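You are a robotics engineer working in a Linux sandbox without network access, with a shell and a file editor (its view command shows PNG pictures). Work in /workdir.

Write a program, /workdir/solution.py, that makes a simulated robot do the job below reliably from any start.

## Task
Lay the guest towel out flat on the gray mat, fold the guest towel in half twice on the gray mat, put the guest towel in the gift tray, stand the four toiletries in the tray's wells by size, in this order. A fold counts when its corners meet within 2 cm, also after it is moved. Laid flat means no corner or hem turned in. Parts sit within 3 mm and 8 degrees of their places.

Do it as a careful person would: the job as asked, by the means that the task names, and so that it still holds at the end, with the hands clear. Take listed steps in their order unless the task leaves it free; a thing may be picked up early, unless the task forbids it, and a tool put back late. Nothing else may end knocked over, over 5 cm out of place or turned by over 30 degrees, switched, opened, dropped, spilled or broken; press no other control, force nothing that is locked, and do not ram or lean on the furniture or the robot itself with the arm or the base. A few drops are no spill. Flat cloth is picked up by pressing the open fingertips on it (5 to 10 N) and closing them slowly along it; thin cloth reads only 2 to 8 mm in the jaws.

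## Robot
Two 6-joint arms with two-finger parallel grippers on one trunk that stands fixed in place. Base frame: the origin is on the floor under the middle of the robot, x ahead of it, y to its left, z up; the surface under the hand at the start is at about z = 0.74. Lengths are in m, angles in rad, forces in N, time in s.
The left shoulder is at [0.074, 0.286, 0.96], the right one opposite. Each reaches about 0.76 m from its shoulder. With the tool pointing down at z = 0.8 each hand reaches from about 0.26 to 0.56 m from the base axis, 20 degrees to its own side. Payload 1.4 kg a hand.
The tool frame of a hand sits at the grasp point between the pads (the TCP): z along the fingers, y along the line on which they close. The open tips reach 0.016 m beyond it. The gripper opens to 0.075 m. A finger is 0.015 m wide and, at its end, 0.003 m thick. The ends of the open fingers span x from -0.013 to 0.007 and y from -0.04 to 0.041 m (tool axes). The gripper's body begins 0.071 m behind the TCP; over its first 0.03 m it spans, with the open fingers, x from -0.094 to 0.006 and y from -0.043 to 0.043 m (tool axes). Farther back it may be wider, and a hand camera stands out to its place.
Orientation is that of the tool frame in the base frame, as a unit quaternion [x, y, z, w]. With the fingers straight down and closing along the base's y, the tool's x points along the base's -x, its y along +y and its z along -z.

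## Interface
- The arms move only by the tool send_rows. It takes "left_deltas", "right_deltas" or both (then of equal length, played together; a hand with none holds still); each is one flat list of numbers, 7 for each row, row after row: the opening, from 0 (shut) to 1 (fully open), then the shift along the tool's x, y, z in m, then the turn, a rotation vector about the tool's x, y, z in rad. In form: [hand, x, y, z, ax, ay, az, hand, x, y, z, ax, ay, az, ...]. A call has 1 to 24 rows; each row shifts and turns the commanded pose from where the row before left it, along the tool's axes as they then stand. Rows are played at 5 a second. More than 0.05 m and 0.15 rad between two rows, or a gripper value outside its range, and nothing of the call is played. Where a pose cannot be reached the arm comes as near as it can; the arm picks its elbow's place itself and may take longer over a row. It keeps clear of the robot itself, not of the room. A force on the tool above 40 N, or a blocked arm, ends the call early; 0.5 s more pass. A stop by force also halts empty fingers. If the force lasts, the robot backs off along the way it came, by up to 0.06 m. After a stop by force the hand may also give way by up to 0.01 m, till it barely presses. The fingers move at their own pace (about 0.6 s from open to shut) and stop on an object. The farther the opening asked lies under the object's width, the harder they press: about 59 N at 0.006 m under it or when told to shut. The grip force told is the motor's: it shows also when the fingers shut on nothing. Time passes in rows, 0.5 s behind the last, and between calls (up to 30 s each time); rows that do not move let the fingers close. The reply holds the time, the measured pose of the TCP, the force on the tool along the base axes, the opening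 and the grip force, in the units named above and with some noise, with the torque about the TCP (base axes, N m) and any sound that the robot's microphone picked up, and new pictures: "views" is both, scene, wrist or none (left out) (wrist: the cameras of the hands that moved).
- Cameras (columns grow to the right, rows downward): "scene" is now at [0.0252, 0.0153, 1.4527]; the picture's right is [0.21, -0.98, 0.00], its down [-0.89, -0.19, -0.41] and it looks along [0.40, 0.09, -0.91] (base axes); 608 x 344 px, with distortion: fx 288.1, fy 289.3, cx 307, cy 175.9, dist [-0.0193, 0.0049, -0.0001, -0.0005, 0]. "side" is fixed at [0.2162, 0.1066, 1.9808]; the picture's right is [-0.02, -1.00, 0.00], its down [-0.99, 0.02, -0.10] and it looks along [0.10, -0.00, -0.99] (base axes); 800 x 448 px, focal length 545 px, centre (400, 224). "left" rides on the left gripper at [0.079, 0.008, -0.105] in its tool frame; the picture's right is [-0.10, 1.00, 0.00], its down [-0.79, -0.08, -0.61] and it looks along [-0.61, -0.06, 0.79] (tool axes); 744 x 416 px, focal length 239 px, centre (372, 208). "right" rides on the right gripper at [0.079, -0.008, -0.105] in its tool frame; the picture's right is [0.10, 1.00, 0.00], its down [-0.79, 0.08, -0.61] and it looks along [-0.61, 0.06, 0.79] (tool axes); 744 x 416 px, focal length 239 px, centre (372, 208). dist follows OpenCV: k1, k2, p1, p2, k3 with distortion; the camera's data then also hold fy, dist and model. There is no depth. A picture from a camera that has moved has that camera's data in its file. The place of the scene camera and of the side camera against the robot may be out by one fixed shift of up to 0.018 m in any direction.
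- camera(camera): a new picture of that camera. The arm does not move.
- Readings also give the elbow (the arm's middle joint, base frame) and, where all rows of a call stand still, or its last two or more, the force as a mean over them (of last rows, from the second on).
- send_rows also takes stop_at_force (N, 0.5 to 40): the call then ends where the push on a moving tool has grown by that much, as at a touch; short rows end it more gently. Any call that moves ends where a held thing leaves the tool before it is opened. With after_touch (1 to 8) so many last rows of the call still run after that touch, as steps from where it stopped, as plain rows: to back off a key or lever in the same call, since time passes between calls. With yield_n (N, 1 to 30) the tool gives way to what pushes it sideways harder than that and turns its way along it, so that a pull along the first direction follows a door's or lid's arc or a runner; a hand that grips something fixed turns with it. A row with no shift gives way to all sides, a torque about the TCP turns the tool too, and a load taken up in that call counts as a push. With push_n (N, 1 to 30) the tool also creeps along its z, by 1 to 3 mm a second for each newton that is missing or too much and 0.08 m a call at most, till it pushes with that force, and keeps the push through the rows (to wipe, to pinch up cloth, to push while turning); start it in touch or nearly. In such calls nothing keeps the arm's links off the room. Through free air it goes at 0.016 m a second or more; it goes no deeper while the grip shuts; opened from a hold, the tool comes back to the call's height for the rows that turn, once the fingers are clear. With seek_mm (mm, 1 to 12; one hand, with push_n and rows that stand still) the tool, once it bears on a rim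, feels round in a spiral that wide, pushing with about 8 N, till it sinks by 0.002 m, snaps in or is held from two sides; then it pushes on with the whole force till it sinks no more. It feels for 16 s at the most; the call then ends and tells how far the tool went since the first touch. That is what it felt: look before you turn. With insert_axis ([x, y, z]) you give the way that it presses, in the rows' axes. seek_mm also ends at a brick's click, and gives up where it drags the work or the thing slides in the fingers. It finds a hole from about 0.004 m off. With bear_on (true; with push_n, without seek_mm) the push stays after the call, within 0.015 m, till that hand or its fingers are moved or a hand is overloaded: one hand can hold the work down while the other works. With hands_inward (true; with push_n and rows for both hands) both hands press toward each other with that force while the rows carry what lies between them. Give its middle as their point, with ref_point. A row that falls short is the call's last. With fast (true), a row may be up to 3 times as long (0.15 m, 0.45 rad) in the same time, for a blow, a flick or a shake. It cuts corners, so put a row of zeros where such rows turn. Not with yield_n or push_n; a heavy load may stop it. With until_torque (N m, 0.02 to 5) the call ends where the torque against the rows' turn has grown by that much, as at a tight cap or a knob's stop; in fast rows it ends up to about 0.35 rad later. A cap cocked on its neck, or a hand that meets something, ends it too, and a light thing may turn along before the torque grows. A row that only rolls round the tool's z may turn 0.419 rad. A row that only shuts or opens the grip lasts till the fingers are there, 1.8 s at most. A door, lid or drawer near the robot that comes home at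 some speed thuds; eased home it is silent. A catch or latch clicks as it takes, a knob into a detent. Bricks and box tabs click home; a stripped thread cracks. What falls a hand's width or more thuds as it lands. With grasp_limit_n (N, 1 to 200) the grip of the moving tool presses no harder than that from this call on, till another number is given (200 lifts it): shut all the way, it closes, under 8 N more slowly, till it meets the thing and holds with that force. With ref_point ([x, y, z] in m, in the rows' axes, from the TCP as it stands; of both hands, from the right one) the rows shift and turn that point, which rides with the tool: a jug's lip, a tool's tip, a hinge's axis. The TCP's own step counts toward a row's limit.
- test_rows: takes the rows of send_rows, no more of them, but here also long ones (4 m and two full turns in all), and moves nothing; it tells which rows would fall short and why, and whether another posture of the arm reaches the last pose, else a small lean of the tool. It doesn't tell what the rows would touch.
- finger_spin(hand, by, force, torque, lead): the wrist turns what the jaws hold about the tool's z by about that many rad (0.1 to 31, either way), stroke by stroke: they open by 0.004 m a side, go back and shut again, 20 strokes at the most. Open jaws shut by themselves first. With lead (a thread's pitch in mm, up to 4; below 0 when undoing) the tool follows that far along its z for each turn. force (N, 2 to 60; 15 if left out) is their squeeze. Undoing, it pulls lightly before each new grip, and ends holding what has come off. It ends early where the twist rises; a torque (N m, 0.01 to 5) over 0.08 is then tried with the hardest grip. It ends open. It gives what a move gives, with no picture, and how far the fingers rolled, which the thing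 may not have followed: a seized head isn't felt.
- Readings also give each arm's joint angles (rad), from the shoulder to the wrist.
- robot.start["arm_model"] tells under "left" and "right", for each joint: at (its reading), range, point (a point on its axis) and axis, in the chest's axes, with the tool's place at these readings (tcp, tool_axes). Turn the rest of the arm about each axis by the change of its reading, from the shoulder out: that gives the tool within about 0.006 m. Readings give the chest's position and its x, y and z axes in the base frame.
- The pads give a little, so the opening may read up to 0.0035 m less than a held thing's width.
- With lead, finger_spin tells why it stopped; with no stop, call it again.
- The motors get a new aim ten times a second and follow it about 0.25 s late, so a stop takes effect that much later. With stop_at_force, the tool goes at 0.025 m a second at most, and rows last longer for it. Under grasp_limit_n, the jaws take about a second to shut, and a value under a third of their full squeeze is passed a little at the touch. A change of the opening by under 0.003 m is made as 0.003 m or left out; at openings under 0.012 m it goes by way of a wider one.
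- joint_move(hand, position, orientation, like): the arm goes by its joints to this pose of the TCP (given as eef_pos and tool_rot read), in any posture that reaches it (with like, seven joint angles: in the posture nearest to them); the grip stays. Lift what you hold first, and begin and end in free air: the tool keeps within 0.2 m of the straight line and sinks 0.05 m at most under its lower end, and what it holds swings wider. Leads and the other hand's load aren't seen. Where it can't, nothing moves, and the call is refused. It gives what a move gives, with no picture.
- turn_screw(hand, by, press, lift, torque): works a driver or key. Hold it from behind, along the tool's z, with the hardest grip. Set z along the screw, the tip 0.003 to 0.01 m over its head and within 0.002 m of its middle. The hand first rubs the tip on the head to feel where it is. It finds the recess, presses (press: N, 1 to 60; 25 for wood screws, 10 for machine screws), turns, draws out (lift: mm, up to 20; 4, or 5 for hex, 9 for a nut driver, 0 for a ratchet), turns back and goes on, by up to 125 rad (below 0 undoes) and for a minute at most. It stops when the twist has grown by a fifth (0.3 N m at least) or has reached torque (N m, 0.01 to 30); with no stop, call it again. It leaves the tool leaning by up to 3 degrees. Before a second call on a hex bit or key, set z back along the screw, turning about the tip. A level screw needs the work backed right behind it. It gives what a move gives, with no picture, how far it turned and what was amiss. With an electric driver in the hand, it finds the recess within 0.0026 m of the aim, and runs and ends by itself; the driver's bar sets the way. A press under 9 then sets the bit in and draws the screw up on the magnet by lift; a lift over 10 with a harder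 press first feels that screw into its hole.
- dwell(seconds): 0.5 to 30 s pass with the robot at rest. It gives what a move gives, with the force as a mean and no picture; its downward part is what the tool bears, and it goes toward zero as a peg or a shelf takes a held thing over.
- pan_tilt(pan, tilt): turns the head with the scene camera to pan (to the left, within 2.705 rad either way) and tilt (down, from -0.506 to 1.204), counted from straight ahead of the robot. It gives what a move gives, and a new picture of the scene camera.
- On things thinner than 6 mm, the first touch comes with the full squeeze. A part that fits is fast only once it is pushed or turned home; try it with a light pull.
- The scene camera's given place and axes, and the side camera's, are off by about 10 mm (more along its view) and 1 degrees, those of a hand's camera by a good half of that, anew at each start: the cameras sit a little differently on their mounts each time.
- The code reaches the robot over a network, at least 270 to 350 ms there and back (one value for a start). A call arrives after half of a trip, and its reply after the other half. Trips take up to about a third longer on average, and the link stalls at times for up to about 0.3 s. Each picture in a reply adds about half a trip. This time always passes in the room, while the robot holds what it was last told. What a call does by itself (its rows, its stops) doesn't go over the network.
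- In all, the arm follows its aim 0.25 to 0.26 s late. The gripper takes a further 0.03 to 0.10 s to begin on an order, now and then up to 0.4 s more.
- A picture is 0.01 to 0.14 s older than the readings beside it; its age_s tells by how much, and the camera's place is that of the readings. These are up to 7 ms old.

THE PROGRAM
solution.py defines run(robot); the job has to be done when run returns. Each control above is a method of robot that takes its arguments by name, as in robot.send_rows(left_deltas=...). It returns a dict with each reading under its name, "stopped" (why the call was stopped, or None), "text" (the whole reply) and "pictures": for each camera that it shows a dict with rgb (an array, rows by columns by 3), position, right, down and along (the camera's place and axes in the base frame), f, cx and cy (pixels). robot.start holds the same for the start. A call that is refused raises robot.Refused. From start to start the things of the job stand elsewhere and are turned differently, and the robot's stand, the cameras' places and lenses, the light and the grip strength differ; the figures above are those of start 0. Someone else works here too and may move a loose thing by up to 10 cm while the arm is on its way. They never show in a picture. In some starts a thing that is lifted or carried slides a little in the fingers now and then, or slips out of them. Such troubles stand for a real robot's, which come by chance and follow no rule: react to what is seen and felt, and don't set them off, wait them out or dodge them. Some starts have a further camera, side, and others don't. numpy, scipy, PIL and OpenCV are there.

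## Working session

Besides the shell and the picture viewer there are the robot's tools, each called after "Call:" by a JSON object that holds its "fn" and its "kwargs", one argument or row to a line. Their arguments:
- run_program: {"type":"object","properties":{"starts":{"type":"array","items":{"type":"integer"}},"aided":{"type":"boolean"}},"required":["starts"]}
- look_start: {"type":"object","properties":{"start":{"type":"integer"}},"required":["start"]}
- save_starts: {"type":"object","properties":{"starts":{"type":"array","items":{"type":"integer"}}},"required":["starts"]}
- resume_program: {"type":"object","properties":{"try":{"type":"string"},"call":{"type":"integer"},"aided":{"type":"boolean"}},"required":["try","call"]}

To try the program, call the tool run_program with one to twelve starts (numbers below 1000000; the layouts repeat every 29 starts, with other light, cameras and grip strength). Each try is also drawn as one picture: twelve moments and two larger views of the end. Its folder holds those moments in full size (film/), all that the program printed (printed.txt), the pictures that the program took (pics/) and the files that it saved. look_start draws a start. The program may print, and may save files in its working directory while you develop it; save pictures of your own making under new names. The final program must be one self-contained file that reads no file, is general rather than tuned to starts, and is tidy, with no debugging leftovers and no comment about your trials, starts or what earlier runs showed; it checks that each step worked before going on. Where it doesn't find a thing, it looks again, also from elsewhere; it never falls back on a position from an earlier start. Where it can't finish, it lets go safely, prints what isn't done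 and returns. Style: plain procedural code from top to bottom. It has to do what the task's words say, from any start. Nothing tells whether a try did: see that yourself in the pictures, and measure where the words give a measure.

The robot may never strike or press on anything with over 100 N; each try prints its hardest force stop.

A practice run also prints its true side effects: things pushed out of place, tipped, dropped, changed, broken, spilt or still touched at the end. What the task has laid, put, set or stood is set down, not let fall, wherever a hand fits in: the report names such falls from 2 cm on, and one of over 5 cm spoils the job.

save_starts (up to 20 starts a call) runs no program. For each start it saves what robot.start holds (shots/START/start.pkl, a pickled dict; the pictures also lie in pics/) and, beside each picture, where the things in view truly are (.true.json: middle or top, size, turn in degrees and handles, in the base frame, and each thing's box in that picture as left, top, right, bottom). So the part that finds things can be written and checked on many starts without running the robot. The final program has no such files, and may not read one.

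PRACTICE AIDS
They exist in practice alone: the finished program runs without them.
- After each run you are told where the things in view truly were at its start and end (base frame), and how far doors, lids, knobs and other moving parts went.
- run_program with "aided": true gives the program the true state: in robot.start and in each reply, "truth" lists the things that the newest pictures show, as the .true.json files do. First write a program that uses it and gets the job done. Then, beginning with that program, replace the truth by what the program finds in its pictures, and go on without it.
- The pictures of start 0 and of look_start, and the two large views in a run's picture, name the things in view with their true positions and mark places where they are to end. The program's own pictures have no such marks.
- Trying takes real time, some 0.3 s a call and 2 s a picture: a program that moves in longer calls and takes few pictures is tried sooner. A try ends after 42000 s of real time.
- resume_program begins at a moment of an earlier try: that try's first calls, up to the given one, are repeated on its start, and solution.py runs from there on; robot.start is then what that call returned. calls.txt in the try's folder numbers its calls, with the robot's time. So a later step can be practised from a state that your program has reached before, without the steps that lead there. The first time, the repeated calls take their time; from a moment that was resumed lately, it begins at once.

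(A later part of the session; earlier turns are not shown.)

```bash
cd /workdir; ls src tools runs | head -100; wc -l src/*.py; cat src/a_base.py src/b_move.py
```

```text
runs:
003_start0
004_start0
004_start29
004_start58
005_start0
005_start1
005_start15
005_start25
005_start29
005_start36
005_start38
005_start58
005_start65
005_start67
005_start7
005_start9
006_start0
006_start100
006_start117
006_start151
006_start189
006_start219
006_start257
006_start269
006_start31
006_start312
006_start329
006_start62
007_start0
007_start29
008_start0
008_start100
008_start117
008_start151
008_start189
008_start219
008_start257
008_start269
008_start31
008_start312
008_start329
008_start62
009_start0
010_start0
011_start0
012_start0
013_start0
014_start0
015_start123
015_start166
015_start180
015_start215
015_start235
015_start277
015_start314
015_start338
015_start348
015_start44
015_start60
015_start97
016_start132
016_start163
016_start194
016_start224
016_start256
016_start288
016_start296
016_start3
016_start327
016_start34
016_start68
016_start99
017_start106
017_start11
017_start138
017_start171
017_start198
017_start213
017_start253
017_start284
017_start318
017_start345
017_start43
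017_start75
018_start108
018_start121
018_start173
018_start176
018_start22
018_start220
018_start240
018_start273
018_start294
018_start339
018_start53
018_start71
019_start111
019_start118
019_start149
   138 src/a_base.py
   116 src/b_move.py
   229 src/c_see.py
   147 src/d_survey.py
    76 src/dev.py
    86 src/e_tray.py
   136 src/f_hand.py
   117 src/g_towel.py
   327 src/h_cloth.py
    76 src/i_fold.py
   139 src/j_things.py
   339 src/k_wells.py
    16 src/l_main.py
    80 src/x10.py
   107 src/x2.py
    63 src/x3.py
    69 src/x4.py
    21 src/x5.py
    33 src/x6.py
    37 src/x7.py
    13 src/x8.py
    25 src/x9.py
    25 src/xp.py
  2415 total
import re

import numpy as np
import cv2
from scipy import ndimage
from scipy.spatial import cKDTree
from scipy.spatial.transform import Rotation

HANDS = ("left", "right")
SIDE = {"left": 1.0, "right": -1.0}
UP = np.array([0.0, 0.0, 1.0])
JAW = 0.075
TIP = 0.016
TABLE = 0.74

state = {}


def unit(v):
    v = np.asarray(v, float)
    return v / np.maximum(np.linalg.norm(v, axis=-1, keepdims=True), 1e-12)


def length(v):
    return np.linalg.norm(v, axis=-1)


def turn(vector):
    return cv2.Rodrigues(np.asarray(vector, float))[0]


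def turn_vector(matrix):
    return Rotation.from_matrix(matrix).as_rotvec()


def wrap(angle, period=2 * np.pi):
    return (angle + period / 2) % period - period / 2


def heading(v):
    return float(np.arctan2(v[1], v[0]))


def ray(angle):
    return np.stack([np.cos(angle), np.sin(angle)], -1)


def left_of(v):
    return np.asarray(v)[..., 1::-1] * [-1, 1]


def at(xy, z):
    xy = np.asarray(xy, float)[..., :2]
    return np.concatenate([xy, np.zeros_like(xy[..., :1]) + np.asarray(z)[..., None]], -1)


# ---------------------------------------------------------------- the arms

LOW = np.array([-2.58, -1.535, 0.035, -1.535, 0.035, -2.059])
HIGH = np.array([3.02, 2.059, 3.054, 1.535, 3.106, 2.059])
UPPER_ARM, FOREARM, CROOK = 0.264, np.hypot(0.245, 0.06), np.arctan2(0.06, 0.245)
WRIST = np.array([-0.044, 0.0, -0.1664])


def arm_base(hand):
    return np.array([0.06, 0.3 * SIDE[hand]])


def bearing(hand, p):
    return heading(np.asarray(p)[:2] - arm_base(hand))


def tool_axes(yaw, tilt=0.0, toward=0.0):
    """Fingers down, turned by yaw, then leaned so that they point toward a heading."""
    lean = turn(np.array([np.sin(toward), -np.cos(toward), 0.0]) * tilt)
    return lean @ turn(UP * yaw) @ np.diag([-1.0, 1.0, -1.0])


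def joint_angles(hand, p, R):
    """Joint angles for tool poses (any leading shape), and the arm's spare length."""
    wrist = p + R @ WRIST
    d = wrist[..., :2] - arm_base(hand)
    azimuth = np.arctan2(d[..., 1], d[..., 0])
    out = at(ray(azimuth), 0.0)
    across = at(left_of(out), 0.0)
    z = R[..., 2]
    pitch = np.arctan2((z * out).sum(-1), z[..., 2]) % (2 * np.pi)
    hinge = out * np.cos(pitch)[..., None] - UP * np.sin(pitch)[..., None]
    swing = np.arcsin(np.clip((z * across).sum(-1), -1, 1))
    roll = np.arctan2(-(hinge * R[..., 1]).sum(-1), (hinge * R[..., 0]).sum(-1))
    r = length(d) - 0.02 - 0.074 * np.sin(pitch)
    h = wrist[..., 2] - 0.96 - 0.074 * np.cos(pitch)
    span = np.hypot(r, h)
    bend = np.arccos(np.clip((span ** 2 - UPPER_ARM ** 2 - FOREARM ** 2) / (2 * UPPER_ARM * FOREARM), -1, 1))
    shoulder = np.arctan2(r, h) - np.arctan2(FOREARM * np.sin(bend), UPPER_ARM + FOREARM * np.cos(bend))
    elbow = bend + CROOK
    s = SIDE[hand]
    q = np.stack([-s * azimuth, shoulder, elbow, pitch - shoulder - elbow, np.pi / 2 + s * swing, -s * roll], -1)
    return q, UPPER_ARM + FOREARM - span


def reach_margin(hand, p, R):
    """How far inside its limits the arm is at these poses, in rad; below zero is out of reach."""
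    q, spare = joint_angles(hand, p, R)
    return np.minimum(np.minimum(q - LOW, HIGH - q).min(-1), spare * 10)


def joint_lines(hand, p, R):
    """Each joint's axis, a point on it, and the lever at which the hand's weight bends it."""
    q = joint_angles(hand, p, R)[0]
    out = at(ray(-SIDE[hand] * q[0]), 0.0)
    across = at(left_of(out), 0.0)
    pitches = np.array([np.pi / 2, q[1], q[1] + q[2] - CROOK, q[1:4].sum(), q[1:4].sum() + np.pi / 2])
    links = np.outer(np.sin(pitches), out) + np.outer(np.cos(pitches), UP)
    points = at(arm_base(hand), 0.96) + np.cumsum(links * [[0.02], [UPPER_ARM], [FOREARM], [0.074], [0]], 0)
    points = np.vstack([at(arm_base(hand), 0.96), points])
    levers = (points[5] + 0.05 * R[:, 2] - points) @ out * [0, 1, 1, 1, 0, 0]
    return [UP, across, across, across, links[4], R[:, 2]], points, levers


def true_pose(hand, p, R, error=None, lines=None):
    """Where the tool really is at a reading; error holds six joint offsets, a sag and a shift."""
    error = state["error"][hand] if error is None else error
    axes, points, levers = lines or joint_lines(hand, p, R)
    for k in range(5, -1, -1):
        bent = turn(axes[k] * (error[k] + error[6] * levers[k]))
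        p, R = points[k] + bent @ (p - points[k]), bent @ R
    return p + error[7:10], R


def reading_for(hand, p, R):
    """The reading at which the tool really is at this pose."""
    read_p, read_R = p, R
    for _ in range(4):
        got_p, got_R = true_pose(hand, read_p, read_R)
        read_p, read_R = read_p + p - got_p, turn(turn_vector(R @ got_R.T)) @ read_R
    return read_p, read_R


# ---------------------------------------------------------------- moving

def reading(hand, reply=None):
    reply = reply or state["reply"]
    return np.array(reply[hand + "_eef_pos"]), Rotation.from_quat(reply[hand + "_tool_rot"]).as_matrix()


def measured(hand):
    return true_pose(hand, *reading(hand))


def fingertip(hand):
    p, R = measured(hand)
    return p + R[:, 2] * TIP


def grip_width(hand):
    return state["reply"][hand + "_grip_width"]


def begin(robot):
    state.clear()
    state.update(robot=robot, reply=robot.start, head=np.zeros(6), cast={}, solids={}, things={})
    state["error"] = {h: np.zeros(13) for h in HANDS}
    state["mount"] = {h: np.zeros(3) for h in HANDS}
    state["sent"] = {h: reading(h) for h in HANDS}
    state["aim"] = {h: reading(h) for h in HANDS}
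    state["jaw"] = {h: min(grip_width(h), JAW) for h in HANDS}


def step(p=None, R=None, jaw=None, rows=1):
    """One leg of a path; what is left out stays as it was."""
    return p, R, jaw, rows


def move(paths, speed=0.045, views=None, **options):
    """Play paths of equally many legs, one for each hand that moves; speed is in m a row.

    Returns whether they were played to their end."""
    fast = speed > 0.045
    spin = 0.33 if fast else 0.125
    poses = {h: [(*state["aim"][h], state["jaw"][h])] for h in paths}
    for legs in zip(*paths.values()):
        ends, count = {}, 1
        for hand, (p, R, jaw, rows) in zip(paths, legs):
            p0, R0, jaw0 = poses[hand][-1]
            shift = np.zeros(3) if p is None else np.asarray(p, float) - p0
            twist = np.zeros(3) if R is None else turn_vector(R0.T @ R)
            ends[hand] = shift, twist, 0.0 if jaw is None else jaw - jaw0
            count = max(count, rows, int(np.ceil(max(length(shift) / speed, length(twist) / spin) - 1e-6)))
        for hand, (shift, twist, widen) in ends.items():
            p0, R0, jaw0 = poses[hand][-1]
            poses[hand] += [(p0 + shift * t, R0 @ turn(twist * t), jaw0 + widen * t)
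                            for t in np.arange(1, count + 1) / count]
    total, first, misses = len(next(iter(poses.values()))) - 1, 0, 0
    while first < total:
        last = min(first + 24, total)
        call, sent = dict(options), {}
        for hand, track in poses.items():
            rows, sent[hand] = [], [state["sent"][hand]]
            for before, (p, R, jaw) in zip(track[first:last], track[first + 1:last + 1]):
                p0, R0 = sent[hand][-1]
                still = length(p - before[0]) < 1e-9 and np.abs(R - before[1]).max() < 1e-9
                p1, R1 = (p0, R0) if still else reading_for(hand, p, R)
                shift, twist = R0.T @ (p1 - p0), turn_vector(R0.T @ R1) * (not still)
                scale = 1 / max(1, length(shift) / (0.149 if fast else 0.0495), length(twist) / (0.44 if fast else 0.148))
                rows += [np.clip(jaw / JAW, 0, 1), *shift * scale, *twist * scale]
                sent[hand].append((p0 + R0 @ shift * scale, R0 @ turn(twist * scale)))
            call[hand + "_deltas"] = [float(v) for v in rows]
        if fast:
            call["fast"] = True
        if views and last == total:
            call["views"] = views
        reply = state["reply"] = state["robot"].send_rows(**call)
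        short = {h: int(row) for h, row in re.findall(r"(left|right) hand out of reach.*?row (\d+)", reply["text"])}
        played = min(short.values(), default=last - first)
        for hand, track in poses.items():
            state["sent"][hand] = sent[hand][played]
            state["aim"][hand], state["jaw"][hand] = track[first + played][:2], track[first + played][2]
            p, R = reading(hand)
            astray = length(p - sent[hand][played][0]) > (0.05 if state["jaw"][hand] == 0 else 0.03)
            if reply["stopped"] or hand in short or "push_n" in options or astray:
                row = np.argmin([length(q - p) + 0.1 * length(turn_vector(R.T @ Q)) - 1e-6 * k
                                 for k, (q, Q) in enumerate(sent[hand])])
                state["sent"][hand] = p, R if hand in short or reply["stopped"] else sent[hand][row][1]
                state["aim"][hand] = true_pose(hand, *state["sent"][hand])
                if reply["stopped"]:
                    state["jaw"][hand] = track[first + max(row, 1)][2]
        first, misses = first + max(played, 1), misses + bool(short)
        if reply["stopped"] or misses > 8:
            return False
    return all(length(state["aim"][h][0] - track[-1][0]) < 0.015 for h, track in poses.items()) or not short


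def correct(goals, views=None, gain=1.0):
    """Aim the soft arms past their goals (position and axes) by what they miss.

    Each joint comes to rest from the same side every time, so that its friction repeats."""
    paths = {}
    for hand, (p, R) in goals.items():
        (now_p, now_R), (aim_p, aim_R) = measured(hand), state["aim"][hand]
        shift, twist = p - now_p, turn_vector(R @ now_R.T)
        aim_p = aim_p + shift * min(gain, 0.04 / max(length(shift), 1e-9))
        aim_R = turn(twist * min(0.8 * gain, 0.15 / max(length(twist), 1e-9))) @ aim_R
        back = true_pose(hand, aim_p, aim_R, np.array([1, -1, -1, 1, -1, 1, 0, 0, 0, 0]) * 0.012)
        paths[hand] = [step(*back, rows=2), step(), step(aim_p, aim_R, rows=2), step(rows=3)]
    return move(paths, views=views)


def settle(goals, within=0.002, tries=2):
    for _ in range(tries):
        off = {h: (p, R) for h, (p, R) in goals.items()
               if length(p - measured(h)[0]) > within or length(turn_vector(R @ measured(h)[1].T)) > 0.025}
        if not off or not correct(off):
            break
```

```bash
cd /workdir; cat src/f_hand.py src/g_towel.py
```

```text
# ---------------------------------------------------------------- room for the hands

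PLATE_EDGE, PLATE_TOP, PLATE_HALF = 0.16, 0.875, 0.45
SAFE, ROLL = 0.875, 1.95
EASES = np.stack(np.meshgrid([0, 0.12, -0.12, 0.25, -0.25, 0.45, -0.45, 0.7, -0.7], np.arange(-18, 19) * 0.08,
                             np.arange(-18, 19) * 0.08), -1).reshape(-1, 3)


def grip_axes(angles):
    """Tool axes from yaw, cant (the fingers lean along their closing line) and tilt (they lean toward the yaw)."""
    return Rotation.from_euler("ZXY", np.asarray(angles, float) * [1, 1, -1] + [0, 0, np.pi]).as_matrix()


def grip_angles(R):
    yaw, cant, rest = Rotation.from_matrix(R).as_euler("ZXY")
    return np.array([yaw, cant, wrap(np.pi - rest)])


def box_points(low, high, count):
    grid = np.stack(np.meshgrid(*[np.linspace(a, b, n) for a, b, n in zip(low, high, count)], indexing="ij"), -1)
    return grid[((grid == low) | (grid == high)).any(-1)]


def hand_points(hand, jaw):
    """Points on the fingers, the gripper's body, the camera and the wrist, in the tool frame."""
    along = np.linspace(0.15, 1, 6)[:, None, None]
    base = box_points([-0.06, 0, -0.06], [0.013, 0.024, -0.06], (4, 2, 1))
    tip = np.column_stack([np.interp(base[:, 0], [-0.06, 0.013], [-0.007, 0.007]), base[:, 1] / 8, np.full(len(base), TIP)])
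    finger = (tip + along * (base - tip)).reshape(-1, 3) + [0, jaw / 2, 0]
    camera = box_points([-0.012] * 3, [0.012] * 3, (2, 2, 2)) @ turn([0, 0.66, 0])
    camera = np.vstack([camera, np.outer([0.3, 0.6], [-0.09, 0, 0.02])]) + [0.088, 0.009 * SIDE[hand], -0.116]
    ring = at(ray(np.arange(8) * np.pi / 4) * 0.04, 0.0) + WRIST * [1, 1, 0]
    return np.vstack([finger, finger * [1, -1, 1], box_points([-0.1, -0.058, -0.105], [0.012, 0.058, -0.062], (5, 5, 2)),
                      camera, ring - UP * 0.13, ring - UP * 0.17, ring - UP * 0.21])


def clearance(points, without=()):
    """How far points are from the table, the robot's plate and all that stands on the table."""
    x, z = points[..., 0], points[..., 2]
    gap = np.minimum(z - MAT_TOP, np.maximum(x - PLATE_EDGE, np.maximum(z - PLATE_TOP, np.abs(points[..., 1]) - PLATE_HALF)))
    for name, (pose, half, rounding, top) in state["solids"].items():
        low = z < top + 0.02
        if name not in without and low.any():
            beside = box_distance(in_frame(points[low], pose), half) - rounding
            gap[low] = np.minimum(gap[low], np.maximum(beside, z[low] - top))
    return gap


def shortfall(hand, tips, axes, jaw=0.0, without=()):
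    """By how much fingertip poses miss the arm's reach or the room that the hand needs; zero where they don't."""
    places = tips - axes[..., 2] * TIP
    lack = np.maximum(1 - reach_margin(hand, places, axes) / 0.09, 0)
    tried = np.argsort(lack, kind="stable")[:np.clip((lack == 0).sum(), 12, 300)]
    points = hand_points(hand, jaw)
    room = clearance(places[tried, None] + points @ axes[tried].transpose(0, 2, 1), without)
    lack += 20
    lack[tried] += np.maximum(np.minimum(0.007, (TIP - points[:, 2]) * 0.1) - room, 0).max(-1) / 0.005 - 20
    return np.where(lack < 1e-9, 0.0, lack)


def cheapest(options, cost, lack_of):
    """The cheapest option that lacks nothing, and its cost; failing that, the nearest one, at a cost above 10."""
    best = None, np.inf
    for part in filter(len, np.split(np.argsort(cost), [1, 40, 300, 1200, 4000])):
        lack = lack_of(options[part])
        price = np.where(lack > 0, 10 + lack + 0.1 * cost[part], cost[part])
        if price.min() < best[1]:
            best = options[part[price.argmin()]], price.min()
        if best[1] < 10:
            break
    return best


def eased(hand, tip, wish, jaw=0.0, without=()):
    """The angles nearest to the wished ones that reach and room allow at a fingertip place, and their cost."""
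    yaw = bearing(hand, tip) + np.clip(wrap(wish[0] - bearing(hand, tip)), -ROLL, ROLL)
    options = np.array([yaw, wish[1], wish[2]]) + EASES
    cost = length(EASES * [1.2, 0.45, 1]) + 5 * (np.abs(options[:, 1]) > 1.45)
    return cheapest(options, cost, lambda angles: shortfall(hand, tip, grip_axes(angles), jaw, without))


def tip_step(tip, R, jaw=None, rows=1):
    return step(np.asarray(tip) - R[:, 2] * TIP, R, jaw, rows)


def air_step(hand, tip, wish, jaw=None, rows=1):
    angles = eased(hand, tip, wish, state["jaw"][hand] if jaw is None else jaw)[0]
    return tip_step(tip, grip_axes(angles), jaw, rows)


def aimed_tip(hand):
    p, R = state["aim"][hand]
    return p + R[:, 2] * TIP


def unwound(hand, tip, angles):
    """The angles with the yaw as the wrist has to turn to it."""
    return np.array([bearing(hand, tip) + wrap(angles[0] - bearing(hand, tip)), angles[1], angles[2]])


def aimed_angles(hand):
    return unwound(hand, aimed_tip(hand), grip_angles(state["aim"][hand][1]))


def sweep(hand, start, end, count):
    """Evenly spaced places from one to another that keep round the arm's own base."""
    run = np.linspace(0, 1, count + 1)
    turned, out = (a + (b - a) * run for a, b in zip(*[(bearing(hand, p), length(p[:2] - arm_base(hand))) for p in (start, end)]))
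    return at(arm_base(hand) + ray(turned) * out[:, None], start[2] + (end[2] - start[2]) * run)


def way(hand, tip, wish, jaw=None):
    """A path over everything on the table to a fingertip place."""
    start, first, last = aimed_tip(hand), aimed_angles(hand), unwound(hand, tip, wish)
    near = length(tip[:2] - start[:2]) < 0.04 and abs(last[0] - first[0]) < 0.3
    places = sweep(hand, *(at(p, max(p[2], 0 if near else SAFE)) for p in (start, tip)), 4)
    path = [air_step(hand, place, first + (last - first) * k / 4, jaw if k == 4 else None) for k, place in enumerate(places)]
    return path + [air_step(hand, tip, wish, jaw)]


def travel(goals, jaw=None, views=None):
    """Take hands to their goals (fingertip place and wished angles) by way of a safe height."""
    rest = [step(rows=3 if views else 1)]
    there = move({h: way(h, np.asarray(tip, float), wish, jaw) + rest for h, (tip, wish) in goals.items()}, 0.09, views)
    for hand in goals:
        (p, R), (sent_p, sent_R) = reading(hand), state["sent"][hand]
        if length(p - sent_p) > 0.014 or length(turn_vector(R @ sent_R.T)) > 0.05:
            state["sent"][hand], state["aim"][hand] = (p, R), measured(hand)
    return there


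def park(hands):
    away = [h for h in hands if length(state["aim"][h][0] - PARK[h][0]) > 0.03]
    return not away or travel({h: (PARK[h][0] - UP * TIP, grip_angles(PARK[h][1])) for h in away}, JAW)

# ---------------------------------------------------------------- seeing the towel

LONG, SHORT, CLOTH_TOP = 0.376, 0.258, 0.745


def cloth(view):
    glare = (view["rgb"][..., 2] > 245) * (view["yellow"] < -0.04)
    return ramp(np.maximum(-view["yellow"], 2.6 * view["red"] * glare), 0.12, 0.22) * (view["red"] > -0.05) * ~view["hidden"]


def outline(view, centre, size, cell, z=CLOTH_TOP):
    """The rim of the largest patch of cloth around a place, anticlockwise, and which of its points are really seen."""
    grid = plan_grid(cell, centre - size, centre + size)
    pixels = project(view, at(grid, z))
    mask = grown(grown(sample(cloth(view), pixels) > 0.5, 1), -1)
    rims = cv2.findContours(mask.astype(np.uint8), cv2.RETR_EXTERNAL, cv2.CHAIN_APPROX_NONE)[0]
    rim = max(rims, key=cv2.contourArea)[:, 0, ::-1] if rims else []
    if len(rim) * cell < 0.08:
        return None, None
    blind = sample(view["hidden"], pixels, 1.0) > 0
    blind[[0, -1]] = blind[:, [0, -1]] = True
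    points, shown = grid[rim[:, 0], rim[:, 1]], ~grown(blind, 3)[rim[:, 0], rim[:, 1]]
    run = np.append(0, np.cumsum(length(np.roll(points, -1, 0) - points)))
    even = np.searchsorted(run, np.arange(0, run[-1], 0.002)) % len(points)
    points, shown = points[even], shown[even]
    return (points, shown) if area(points) > 0 else (points[::-1], shown[::-1])


def area(rim):
    return 0.5 * (left_of(rim) * np.roll(rim, -1, 0)).sum()


def tips(rim, shown):
    """The rim's pointed places: where, their angle, and which way the rim runs on from them and back."""
    span = min(16, len(rim) // 5)
    ahead, behind = unit(np.roll(rim, -span, 0) - rim), unit(np.roll(rim, span, 0) - rim)
    angle = np.arctan2((left_of(ahead) * behind).sum(1), (ahead * behind).sum(1)) % (2 * np.pi)
    sharpest = (angle == ndimage.minimum_filter1d(angle, span, mode="wrap")) & (angle < 2.3) & shown
    found = []
    for k in np.nonzero(sharpest)[0]:
        around = np.roll(rim, span + 2 - k, 0)[:2 * span + 5]
        on, back = unit(around[-3:].mean(0) - around[span + 5:span + 8].mean(0)), unit(around[:3].mean(0) - around[span - 3:span].mean(0))
        nose = around[span - 3:span + 8]
        found.append(dict(at=nose[np.argmin(nose @ (on + back))], angle=angle[k], index=k, on=on, back=back))
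    return found


def towel_outline(z=CLOTH_TOP):
    return outline(look("scene"), state["mat"][:2], 0.6, 0.002, z)


def drift(view, rim, spot, size, z=CLOTH_TOP):
    """How far a hand camera sees the cloth around a spot shifted from this rim; None where they don't match."""
    near, shown = outline(view, spot, size + 0.03, 0.0015, z)
    near = [] if near is None else near[shown & (length(near - spot) < size)]
    if len(near) < 15:
        return None
    tree, shift = cKDTree(np.vstack([rim, (rim + np.roll(rim, 1, 0)) / 2])), np.zeros(2)
    for cell, blur in ((0.003, 0.005), (0.0005, 0.003)):
        shifts = shift + plan_grid(cell, [-6 * cell] * 2, [6.5 * cell] * 2).reshape(-1, 2)
        match = np.exp(-0.5 * (tree.query(near - shifts[:, None])[0] / blur) ** 2).mean(1)
        shift = shifts[np.argmax(match - (length(shifts) / 0.05) ** 2)]
    return shift if match.max() > 0.35 else None


def bow(rim, a, b):
    """How far the rim strays from the straight line between two of its points."""
    first, last = (np.argmin(length(rim - p)) for p in (a, b))
    between = np.roll(rim, -first, 0)[:(last - first) % len(rim) + 1]
    return np.abs((between - a) @ left_of(unit(b - a))).max()


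def corners_of(rim):
    """Where the sides of a four-sided rim meet: near left, near right, far right, far left."""
    angle = wrap(np.radians(cv2.minAreaRect(rim.astype(np.float32))[2]), np.pi / 2)
    corners = []
    for k in np.argmax(rim @ ray(angle + np.pi * np.array([0.75, 1.25, 1.75, 0.25])).T, 0):
        around = np.roll(rim, -k, 0)
        sides = [cv2.fitLine(part.astype(np.float32), cv2.DIST_L2, 0, 1e-4, 1e-4)[:, 0] for part in (around[7:35], around[-34:-6])]
        normals = np.array([left_of(side[:2]) for side in sides])
        square = abs(np.linalg.det(normals)) > 0.7
        corners.append(np.linalg.solve(normals, [n @ side[2:] for n, side in zip(normals, sides)]) if square else rim[k])
    return np.array(corners, float)


def unevenness(rim, shown, size):
    """How far the rim is from a rectangle of this size (ahead, sideways); 1 is the limit."""
    corners = corners_of(rim)
    after = np.roll(corners, -1, 0)
    sides = length(after - corners) - np.tile(size[::-1] - 0.007, 2)
    diagonals = length(corners[:2] - corners[2:]) - length(size - 0.007)
    cut = cKDTree(rim).query(corners)[0]
    bows = [bow(rim, a, b) for a, b in zip(corners, after)]
    return np.array([np.abs(sides).max() / 0.015, np.abs(diagonals).max() / 0.018, cut.max() / 0.0088, max(bows) / 0.016, 2.0 * (~shown).any()])


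def corner_near(view, guess, ahead, outward):
    """Where a hand camera sees the corner that points ahead and outward, near a guess; None if it doesn't."""
    rim, shown = outline(view, guess, 0.09, 0.0015)
    if rim is None or not shown.any():
        return None
    a, b = ((rim[shown] - guess) @ np.column_stack([ahead, outward])).T
    tip = np.argmax(a + 0.6 * b)
    hem = a[(np.abs(b - b[tip] + 0.025) < 0.017) & (np.abs(a - a[tip]) < 0.012)]
    side = b[(np.abs(a - a[tip] + 0.017) < 0.01) & (np.abs(b - b[tip]) < 0.01)]
    return guess + ahead * np.median(hem) + outward * np.median(side) if min(len(hem), len(side)) > 3 else None


def width_near(view, spot, ahead, sideways):
    """How wide a hand camera sees the cloth from back to front, in a band that lies sideways of a spot; None if it doesn't."""
    rim, shown = outline(view, spot, 0.15, 0.0015)
    if rim is None:
        return None
    a, b = ((rim[shown] - spot) @ np.column_stack([ahead, sideways])).T
    far, near = (a[(b > 0) & (b < 0.04) & (a * sign > 0)] for sign in (1, -1))
    return np.median(far) - np.median(near) if min(len(far), len(near)) > 3 else None
```

```bash
cd /workdir; cat src/h_cloth.py
```

```text
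# ---------------------------------------------------------------- gripping cloth

DEPTH, INSET, LAYER = 0.026, 0.02, 0.0036
TURNS = np.stack(np.meshgrid(np.linspace(-1, 1, 9), np.arange(-18, 19) * 0.05, [0, 0.2, 0.45]), -1).reshape(-1, 3)


def clamp(edge_at, inward, side, depth=DEPTH, layers=1, play=0.3):
    """A grip on an edge: one fingertip pins the cloth, on this side of the yaw, and the other scoops the edge up."""
    rise = LAYER * layers
    return dict(spot=edge_at + inward * depth, inward=inward, side=side, depth=depth, layers=layers, rise=rise, floor=MAT_TOP,
                yaw=heading(inward) - side * np.pi / 2, tilt=0.0, play=play, kind="clamp", jaw=min(depth + 0.01 + 0.6 * rise, JAW))


def landing(edge_at, inward, side, depth=DEPTH, layers=1, floor=MAT_TOP, play=0.3):
    """A grip as it sets its edge down: only the pinning fingertip touches."""
    return {**clamp(edge_at, inward, side, depth, layers, play), "floor": floor, "kind": "landing"}


def nip(spot, inward, side, jaw, layers, floor=MAT_TOP):
    """A grip from above: both fingertips draw the cloth up into a ridge."""
    return {**clamp(spot, inward, side, 0.0, layers, 0.1), "floor": floor, "kind": "nip", "jaw": jaw}


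def clamp_pose(grip, jaw, yaw, tilt, lean):
    """The fingertips' middle and the hand's angles when a grip has closed to this opening."""
    jaw *= grip["kind"] != "nip"
    cant = {"landing": -0.12, "nip": 0.0, "clamp": np.arcsin(grip["rise"] / max(jaw, 0.008 + 1.1 * grip["rise"]))}[grip["kind"]] - lean
    place = grip["spot"] - grip["side"] * left_of(ray(yaw)) * jaw * np.cos(cant)[..., None] / 2
    height = grip["floor"] + grip["rise"] - jaw * np.sin(cant) / 2 + 0.005 * np.abs(np.sin(tilt))
    return at(place, height), np.stack([yaw, grip["side"] * cant, tilt], -1)


def clamp_step(grip, jaw, shift, rows=1):
    tip, angles = clamp_pose(grip, max(jaw, 0.004 + grip["rise"]), *grip["turn"])
    return tip_step(tip + shift, grip_axes(angles), jaw, rows)


def fit_turn(hand, grip):
    """Choose the yaw, tilt and lean that reach and room allow for a grip; returns their cost."""
    def lack_of(turns):
        lack = 0.0
        for jaw in (grip["jaw"], 0.004 + grip["rise"]):
            tip, angles = clamp_pose(grip, jaw, *turns.T)
            axes = grip_axes(angles)
            pressed = tip - axes[..., 2] * TIP - UP * 0.006
            lack = lack + shortfall(hand, tip, axes, jaw) + np.maximum(0.5 - reach_margin(hand, pressed, axes) / 0.09, 0)
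        return lack
    changes = TURNS[(TURNS[:, 2] == 0) | (grip["kind"] == "landing")] * [grip["play"], 1, 1] - [0, grip["tilt"], 0]
    options = changes + [grip["yaw"], grip["tilt"], 0]
    grip["turn"], cost = cheapest(options, length(changes * [2, 1, 0.8]), lack_of)
    return cost


def holding(hand):
    return state["jaw"][hand] == 0 and grip_width(hand) > 0.0018


def press(hand, force, jaw=None):
    """Let the fingertips sink till they bear on what is under them, and open or close them along it."""
    down = {"insert_axis": (-state["aim"][hand][1][2]).tolist()} if abs(aimed_angles(hand)[2]) > 0.15 else {}
    move({hand: [step(jaw=jaw, rows=9)]}, push_n=force, views=DEV_VIEWS if jaw is not None else None, **down)


def take(hand, grip, rim):
    """Grip the cloth where it lies as the rim tells, with a second try; returns whether the hand holds it."""
    fit_turn(hand, grip)
    for _ in range(2):
        tip, angles = clamp_pose(grip, grip["jaw"], *grip["turn"])
        if not travel({hand: (tip + UP * 0.06, angles)}, JAW, "wrist"):
            return False
        shift = drift(seen(hand), rim, grip["spot"], 0.22 if grip["kind"] == "nip" else 0.06 + 0.015 * grip["layers"], MAT_TOP + 0.004 * grip["layers"])
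        log("drift", hand, shift, grip["turn"], grip["spot"])
        if shift is None:
            return False
        over = clamp_step(grip, grip["jaw"], at(shift, 0.007 + 0.002 * grip["layers"]), 3)
        if not move({hand: [over]}):
            return False
        settle({hand: over[:2]}, 0.002, 2)
        press(hand, 8.0 if grip["kind"] == "nip" else 6.5)
        log("down", hand, fingertip(hand) - tip - at(shift, 0.0), grip_angles(measured(hand)[1]), state["reply"][hand + "_ft_force"])
        if grip["kind"] == "nip":
            press(hand, 8.0, 0.0)
        else:
            sunk = aimed_tip(hand) - tip + at(-0.008 * ray(angles[0]) * np.sin(angles[2]), 0.001 - 0.002 * ramp(length(tip[:2] - arm_base(hand)), 0.22, 0.32))
            move({hand: [clamp_step(grip, jaw, sunk) for jaw in np.arange(grip["jaw"], 0.0085 + grip["rise"], -0.004)]})
            move({hand: [clamp_step(grip, 0.0, sunk + UP * 0.0003 * k) for k in range(4)]}, views=DEV_VIEWS)
        log("closed", hand, fingertip(hand) - clamp_pose(grip, 0.004 + grip["rise"], *grip["turn"])[0] - at(shift, 0.0), grip_width(hand), state["reply"][hand + "_ft_force"])
        if holding(hand):
            grip["spot"] = grip["spot"] + shift
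            return True
    return False


def carry(tracks, speed=0.035, views=None):
    """Lead gripping hands along their tracks (fingertip place and wished angles); returns whether they still hold."""
    moved = move({h: [air_step(h, tip, wish) for tip, wish in track] for h, track in tracks.items()}, speed, views)
    return moved and all(holding(h) for h in tracks)


def hover(grip, back, height, cant):
    """A track's stop over a grip's place, so far toward the cloth's body, with the fingers leaning that way."""
    yaw, tilt, lean = grip["turn"]
    return at(grip["spot"] + grip["inward"] * back, grip["floor"] + height), (yaw, grip["side"] * (cant - 1.5 * lean), tilt)


def laying(grip, hang, drag):
    """The track that brushes hanging cloth down, so that it lies flat behind its edge when that has come to a grip's place."""
    stops = [(hang + drag + 0.01, hang + 0.04, 0.15), (hang + drag - 0.025, hang, 0.25),
             (hang + drag - 0.08, hang - 0.045, 0.3), (0.025, 0.028 + grip["rise"], 0.3)]
    return [hover(grip, *stop) for stop in stops]


def steady_tilt(hand, grip, track_of):
    """Give a grip the tilt that also serves the track that goes with it; returns what the two cost."""
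    fit_turn(hand, grip)
    grip["tilt"] = grip["turn"][1]
    for tip, (yaw, cant, _) in track_of(grip):
        grip["tilt"] = eased(hand, tip, (yaw, cant, grip["tilt"]), 0.008)[0][2]
    cost = fit_turn(hand, grip)
    return cost + 0.5 * abs(grip["turn"][1]) + max(eased(hand, tip, wish, 0.008)[1] for tip, wish in track_of(grip))


def set_down(grips, brush=0.0):
    """Pin the held edges at these places, let them unroll, brush over them so far, and lift the hands off."""
    over = {h: clamp_step(grip, 0.0, UP * 0.012, 2) for h, grip in grips.items()}
    move({h: [leg] for h, leg in over.items()})
    settle({h: leg[:2] for h, leg in over.items()})
    paths = {}
    for hand, grip in grips.items():
        log("set", hand, measured(hand)[0] - over[hand][0], grip["spot"], grip["turn"])
        off = state["aim"][hand][0] - over[hand][0] - UP * 0.002
        paths[hand] = [clamp_step(grip, 0.0, off, 3)]
        paths[hand] += [clamp_step(grip, jaw, off) for jaw in np.linspace(0.008 + grip["rise"], grip["jaw"], 8)]
        paths[hand] += [clamp_step(grip, grip["jaw"], off + UP * z, 2) for z in (0.0, 0.008)]
        tip, angles = clamp_pose(grip, grip["jaw"], *grip["turn"])
        tip = tip + off - at(grip["inward"] * brush, 0.0)
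        paths[hand] += [air_step(hand, tip + UP * z, angles, grip["jaw"], rows) for z, rows in ((0.008, 1 + int(brush / 0.01)), (0.025, 2), (0.07, 2))]
    if DEV_VIEWS and state.get("fine"):
        move({h: path[:1] for h, path in paths.items()}, views=DEV_VIEWS); tw("pinned")
        if grip["kind"] == "nip":
            press(hand, 6.5); press(hand, 6.5, grip["jaw"]); tw("opened")
        else:
            move({h: path[1:10] for h, path in paths.items()}, views=DEV_VIEWS); tw("opened")
        paths = {h: path[10:] for h, path in paths.items()}
    move(paths, views=DEV_VIEWS if state.get("fine") else None)
    if state.get("fine"): tw("lifted")


def let_go():
    """Lower whatever cloth the hands hold onto the mat, and open them."""
    for hand in HANDS:
        tip, angles = aimed_tip(hand), aimed_angles(hand)
        if holding(hand) and tip[2] > 0.8:
            low = at(from_frame([0.08, SIDE[hand] * 0.13], state["place"]), 0.77)
            carry({hand: [(at(low, tip[2]), angles), (low, angles * [1, 0, 0])]})
    for hand in HANDS:
        if state["jaw"][hand] == 0:
            move({hand: [air_step(hand, aimed_tip(hand) + UP * z, aimed_angles(hand), 0.04, 3) for z in (0.0, 0.06)]})


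# ---------------------------------------------------------------- laying the towel flat

def hem_clamp(place, hand):
    return clamp(from_frame([0.0, SIDE[hand] * (LONG / 2 - INSET)], place), ray(place[2]), -1)


def work_place():
    """Where the flat towel lies best for both hands: the middle of its near hem, and the heading across it."""
    mat, options = state["mat"], []
    near = max(0.014 - MAT[0], 0.255 - mat[0])
    for v in np.arange(-0.15, MAT[1] - LONG / 2 - 0.02, 0.01):
        place = np.append(from_frame([near, v], mat), mat[2])
        rim = from_frame(box_points([0, -LONG / 2, 0], [SHORT, LONG / 2, 0], (9, 9, 1))[:, :2], place)
        room = min(box_distance(in_frame(rim, pose), half).min() - rounding for pose, half, rounding, _ in state["solids"].values())
        if room > 0.025 and len(options) < 8:
            far = mirrored(hem_clamp(place, "right"), from_frame([SHORT / 2 + 0.022, INSET + 0.01 - LONG / 2], place), DEPTH, 1)
            cost = fit_turn("right", hem_clamp(place, "right")) + fit_turn("right", far)
            cost += fit_turn("left", clamp(from_frame([0.09, -LONG / 2], place), left_of(ray(mat[2])), 1, 0.035, 2, 0.15))
            options.append((cost - 8 * min(room, 0.045) + 2 * v, place))
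    log("place", [(round(float(c), 2), round(float(p[1]), 3)) for c, p in options])
    return min(options, key=lambda option: option[0])[1] if options else None


def corner_clamp(tip, onward, side, inset=INSET):
    """A grip on the hem that runs on from a tip, or on the one that runs back from it."""
    along = tip["on"] if onward else tip["back"]
    return {**clamp(tip["at"] + along * inset, left_of(along) * (1 if onward else -1), side, play=0.45), "inset": inset}


def free_corner(rim, shown):
    """A grip for the left hand on what looks most like a free corner."""
    options = []
    for tip in tips(rim, shown):
        for side in (1, -1):
            grip = corner_clamp(tip, False, side)
            looks = 0.8 * abs(tip["angle"] - 1.57) - 8 * length(tip["at"] - rim.mean(0)) + 3 * tip["at"][0]
            options.append((looks + 0.3 * fit_turn("left", grip) + 0.3 * (side > 0), grip))
    cost, grip = min(options, key=lambda option: option[0], default=(np.inf, None))
    return grip if cost < 1.5 else None


def swing(grip, middle, low):
    """Open the heap by the held corner, which ends within the right hand's reach.

    Low, the corner peels the heap open over its far side; otherwise the towel is hung up and trailed out."""
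    place = state["place"]
    for u in (0.1, 0.075, 0.05, 0.025):
        anchor = np.append(from_frame([u, 0.005 - LONG / 2], place), place[2] + 0.2)
        if fit_turn("right", clamp(from_frame([0.0, INSET], anchor), ray(place[2]), -1)) < 0.75:
            break
    end = landing(from_frame([INSET, 0.0], anchor), left_of(ray(anchor[2])), -grip["side"], play=0.9)
    log("anchor", anchor, fit_turn("left", end), end["turn"])
    start, first = aimed_tip("left")[:2], aimed_angles("left") * [1, 0, 0]
    last = unwound("left", end["spot"], [end["turn"][0], 0, 0])
    if low:
        out, over = middle[0] + 0.09, min(anchor[1], middle[1] - 0.3)
        stops = [((start + [out, start[1] - 0.03]) / 2, 0.075, 0.2), ([out, start[1] - 0.04], 0.1, 0.4),
                 ([out - 0.01, (start[1] + over) / 2 - 0.03], 0.1, 0.6), ([out - 0.04, over], 0.1, 0.8),
                 (from_frame([0.07, 0.01], anchor), 0.07, 1.0)]
    else:
        top = from_frame([0.12, LONG / 2 + 0.06], place)
        stops = [(middle, 0.2, 0.2), ((middle + top) / 2, 0.33, 0.6), (top, 0.35, 1.0)]
        stops += [(top + (end["spot"] - top) * run, z, 1.0) for run, z in ((0.05, 0.33), (0.2, 0.28), (0.5, 0.17), (0.8, 0.07))]
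    track = [(at(xy, CLOTH_TOP + z), first + (last - first) * turned) for xy, z, turned in [(start, 0.035, 0.0)] + stops]
    if not carry({"left": track + [hover(end, 0.01, 0.025, 0.2)]}, 0.03):
        return False
    set_down({"left": end})
    return True


def hem_pairs(rim, shown):
    """Pairs of the rim's tips, in the rim's order, each with a doubt that they end a long hem."""
    found, pairs = tips(rim, shown), []

    def run(a, b):
        return (b["index"] - a["index"]) % len(rim) * 0.002

    def short_hem(a, b):
        square = max(a["angle"], b["angle"]) < 1.95
        return square and 0.2 < length(b["at"] - a["at"]) < SHORT + 0.01 and 0.225 < run(a, b) < SHORT + 0.028 and bow(rim, a["at"], b["at"]) < 0.03
    for a in found:
        for b in found:
            chord = b["at"] - a["at"]
            if 0.14 < length(chord) < LONG + 0.07 and run(a, b) < 0.5 and not short_hem(a, b):
                beside = any(short_hem(c, a) or short_hem(b, c) for c in found)
                doubt = 4 * sum(max(tip["angle"] - 1.85, 0) for tip in (a, b)) - 0.7 * beside
                doubt += (6 if beside else 20) * max(0.3 - run(a, b), 0) + 12 * max(run(a, b) - 0.41, 0) + 15 * max(length(chord) - LONG, 0)
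                doubt += 4 * (1 - max(a["on"] @ unit(chord), -b["back"] @ unit(chord)))
                doubt += sum(2 * max(2 - c["angle"], 0) for c in found if 0 < run(a, c) < run(a, b))
                pairs.append((doubt, a, b))
    return sorted(pairs, key=lambda pair: pair[0])


def long_hem(rim, shown, far_doubt):
    """Grips for both hands on what looks like the corners of a long hem, or None."""
    pairs = [(doubt + far_doubt * (b["at"][1] > a["at"][1]), a, b) for doubt, a, b in hem_pairs(rim, shown)]
    for doubt, a, b in sorted(pairs, key=lambda pair: pair[0])[:4]:
        near = b["at"][1] < a["at"][1]
        clean = bow(rim, a["at"], b["at"]) < 0.025 and length(a["at"] - b["at"]) > LONG - 0.04
        grips = {}
        for hand, tip in (("right", b if near else a), ("left", a if near else b)):
            inset = 0.045 if clean and (tip["angle"] < 1.62 or hand == "right") else INSET
            grips[hand] = corner_clamp(tip, tip is a, -1 if near else 1, inset)
        cost = sum(fit_turn(h, grip) for h, grip in grips.items())
        log("pair", true_pair(a["at"], b["at"]), round(doubt, 2), round(cost, 2), length(a["at"] - b["at"]), [g["inset"] for g in grips.values()], a["angle"], b["angle"])
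        if doubt < 1.5 and cost < 10 and length(grips["left"]["spot"] - grips["right"]["spot"]) > 0.16:
            return grips
    return None


def spread(held):
    """With a long hem in both hands: hang the towel, and lay it down toward the robot."""
    place, hang, lifts = state["place"], SHORT - DEPTH, {}
    sideways = {h: SIDE[h] * (LONG / 2 - grip["inset"] - 0.001) for h, grip in held.items()}
    for hand, grip in held.items():
        start, first = aimed_tip(hand), aimed_angles(hand) * [1, 0, 1]
        top, wish = from_frame([0.1, sideways[hand] - SIDE[hand] * 0.004], place), np.array([place[2] + np.pi / 2, 0, first[2]])
        lifts[hand] = [(at(start[:2] + (top - start[:2]) * run - grip["inward"] * back, MAT_TOP + z), first + (wish - first) * run)
                       for run, back, z in ((0.0, 0.01, 0.025), (0.4, 0.035, 0.07), (0.8, 0.02, 0.18), (1, 0.0, 0.29))]
    if not carry(lifts, 0.035, DEV_SCENE):
        return False
    tw("hung1")
    lacking = sideways["left"] - sideways["right"] - length(fingertip("left") - fingertip("right"))
    sideways["left"] -= lacking * (lacking > 0.016)
    grips = {h: landing(from_frame([0.0, sideways[h]], place), ray(place[2]), -1) for h in HANDS}
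    for drag in (0.05, 0.035, 0.02, 0.005):
        costs = [steady_tilt(h, grip, lambda grip: laying(grip, hang, drag)) for h, grip in grips.items()]
        if max(costs) < 10:
            break
    log("spread", lacking, drag, costs, [g["turn"] for g in grips.values()])
    tracks = {h: laying(grip, hang, drag) for h, grip in grips.items()}
    if not carry({h: [((aimed_tip(h) + top) / 2, wish), (top, wish)] for h, ((top, wish), *_) in tracks.items()}, 0.035):
        return False
    move({h: [step(rows=3)] for h in HANDS})
    if not carry(tracks, 0.028):
        return False
    set_down(grips)
    return True


def lay_flat():
    """Open the towel out until it lies flat; returns its rim, or None."""
    spreads = swings = 0
    for _ in range(14):
        park(HANDS)
        rim, shown = towel_outline()
        if rim is None:
            continue
        tw("look")
        uneven = unevenness(rim, shown, np.array([SHORT, LONG]))
        log("uneven", uneven)
        if uneven.max() < 1:
            return rim
        if dev_late(): return None
        grips = long_hem(rim, shown, 1.2 if swings == 1 and not spreads else 0.5) if swings and spreads < 3 else None
        if grips:
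            done = all(take(h, grip, rim) for h, grip in grips.items()) and spread(grips)
            spreads += 1
        else:
            grip = free_corner(rim, shown)
            done = grip and take("left", grip, rim) and swing(grip, rim.mean(0), not swings)
            spreads, swings = 0, swings + bool(done)
        if not done:
            log("MISS")
            let_go()
    return None
```

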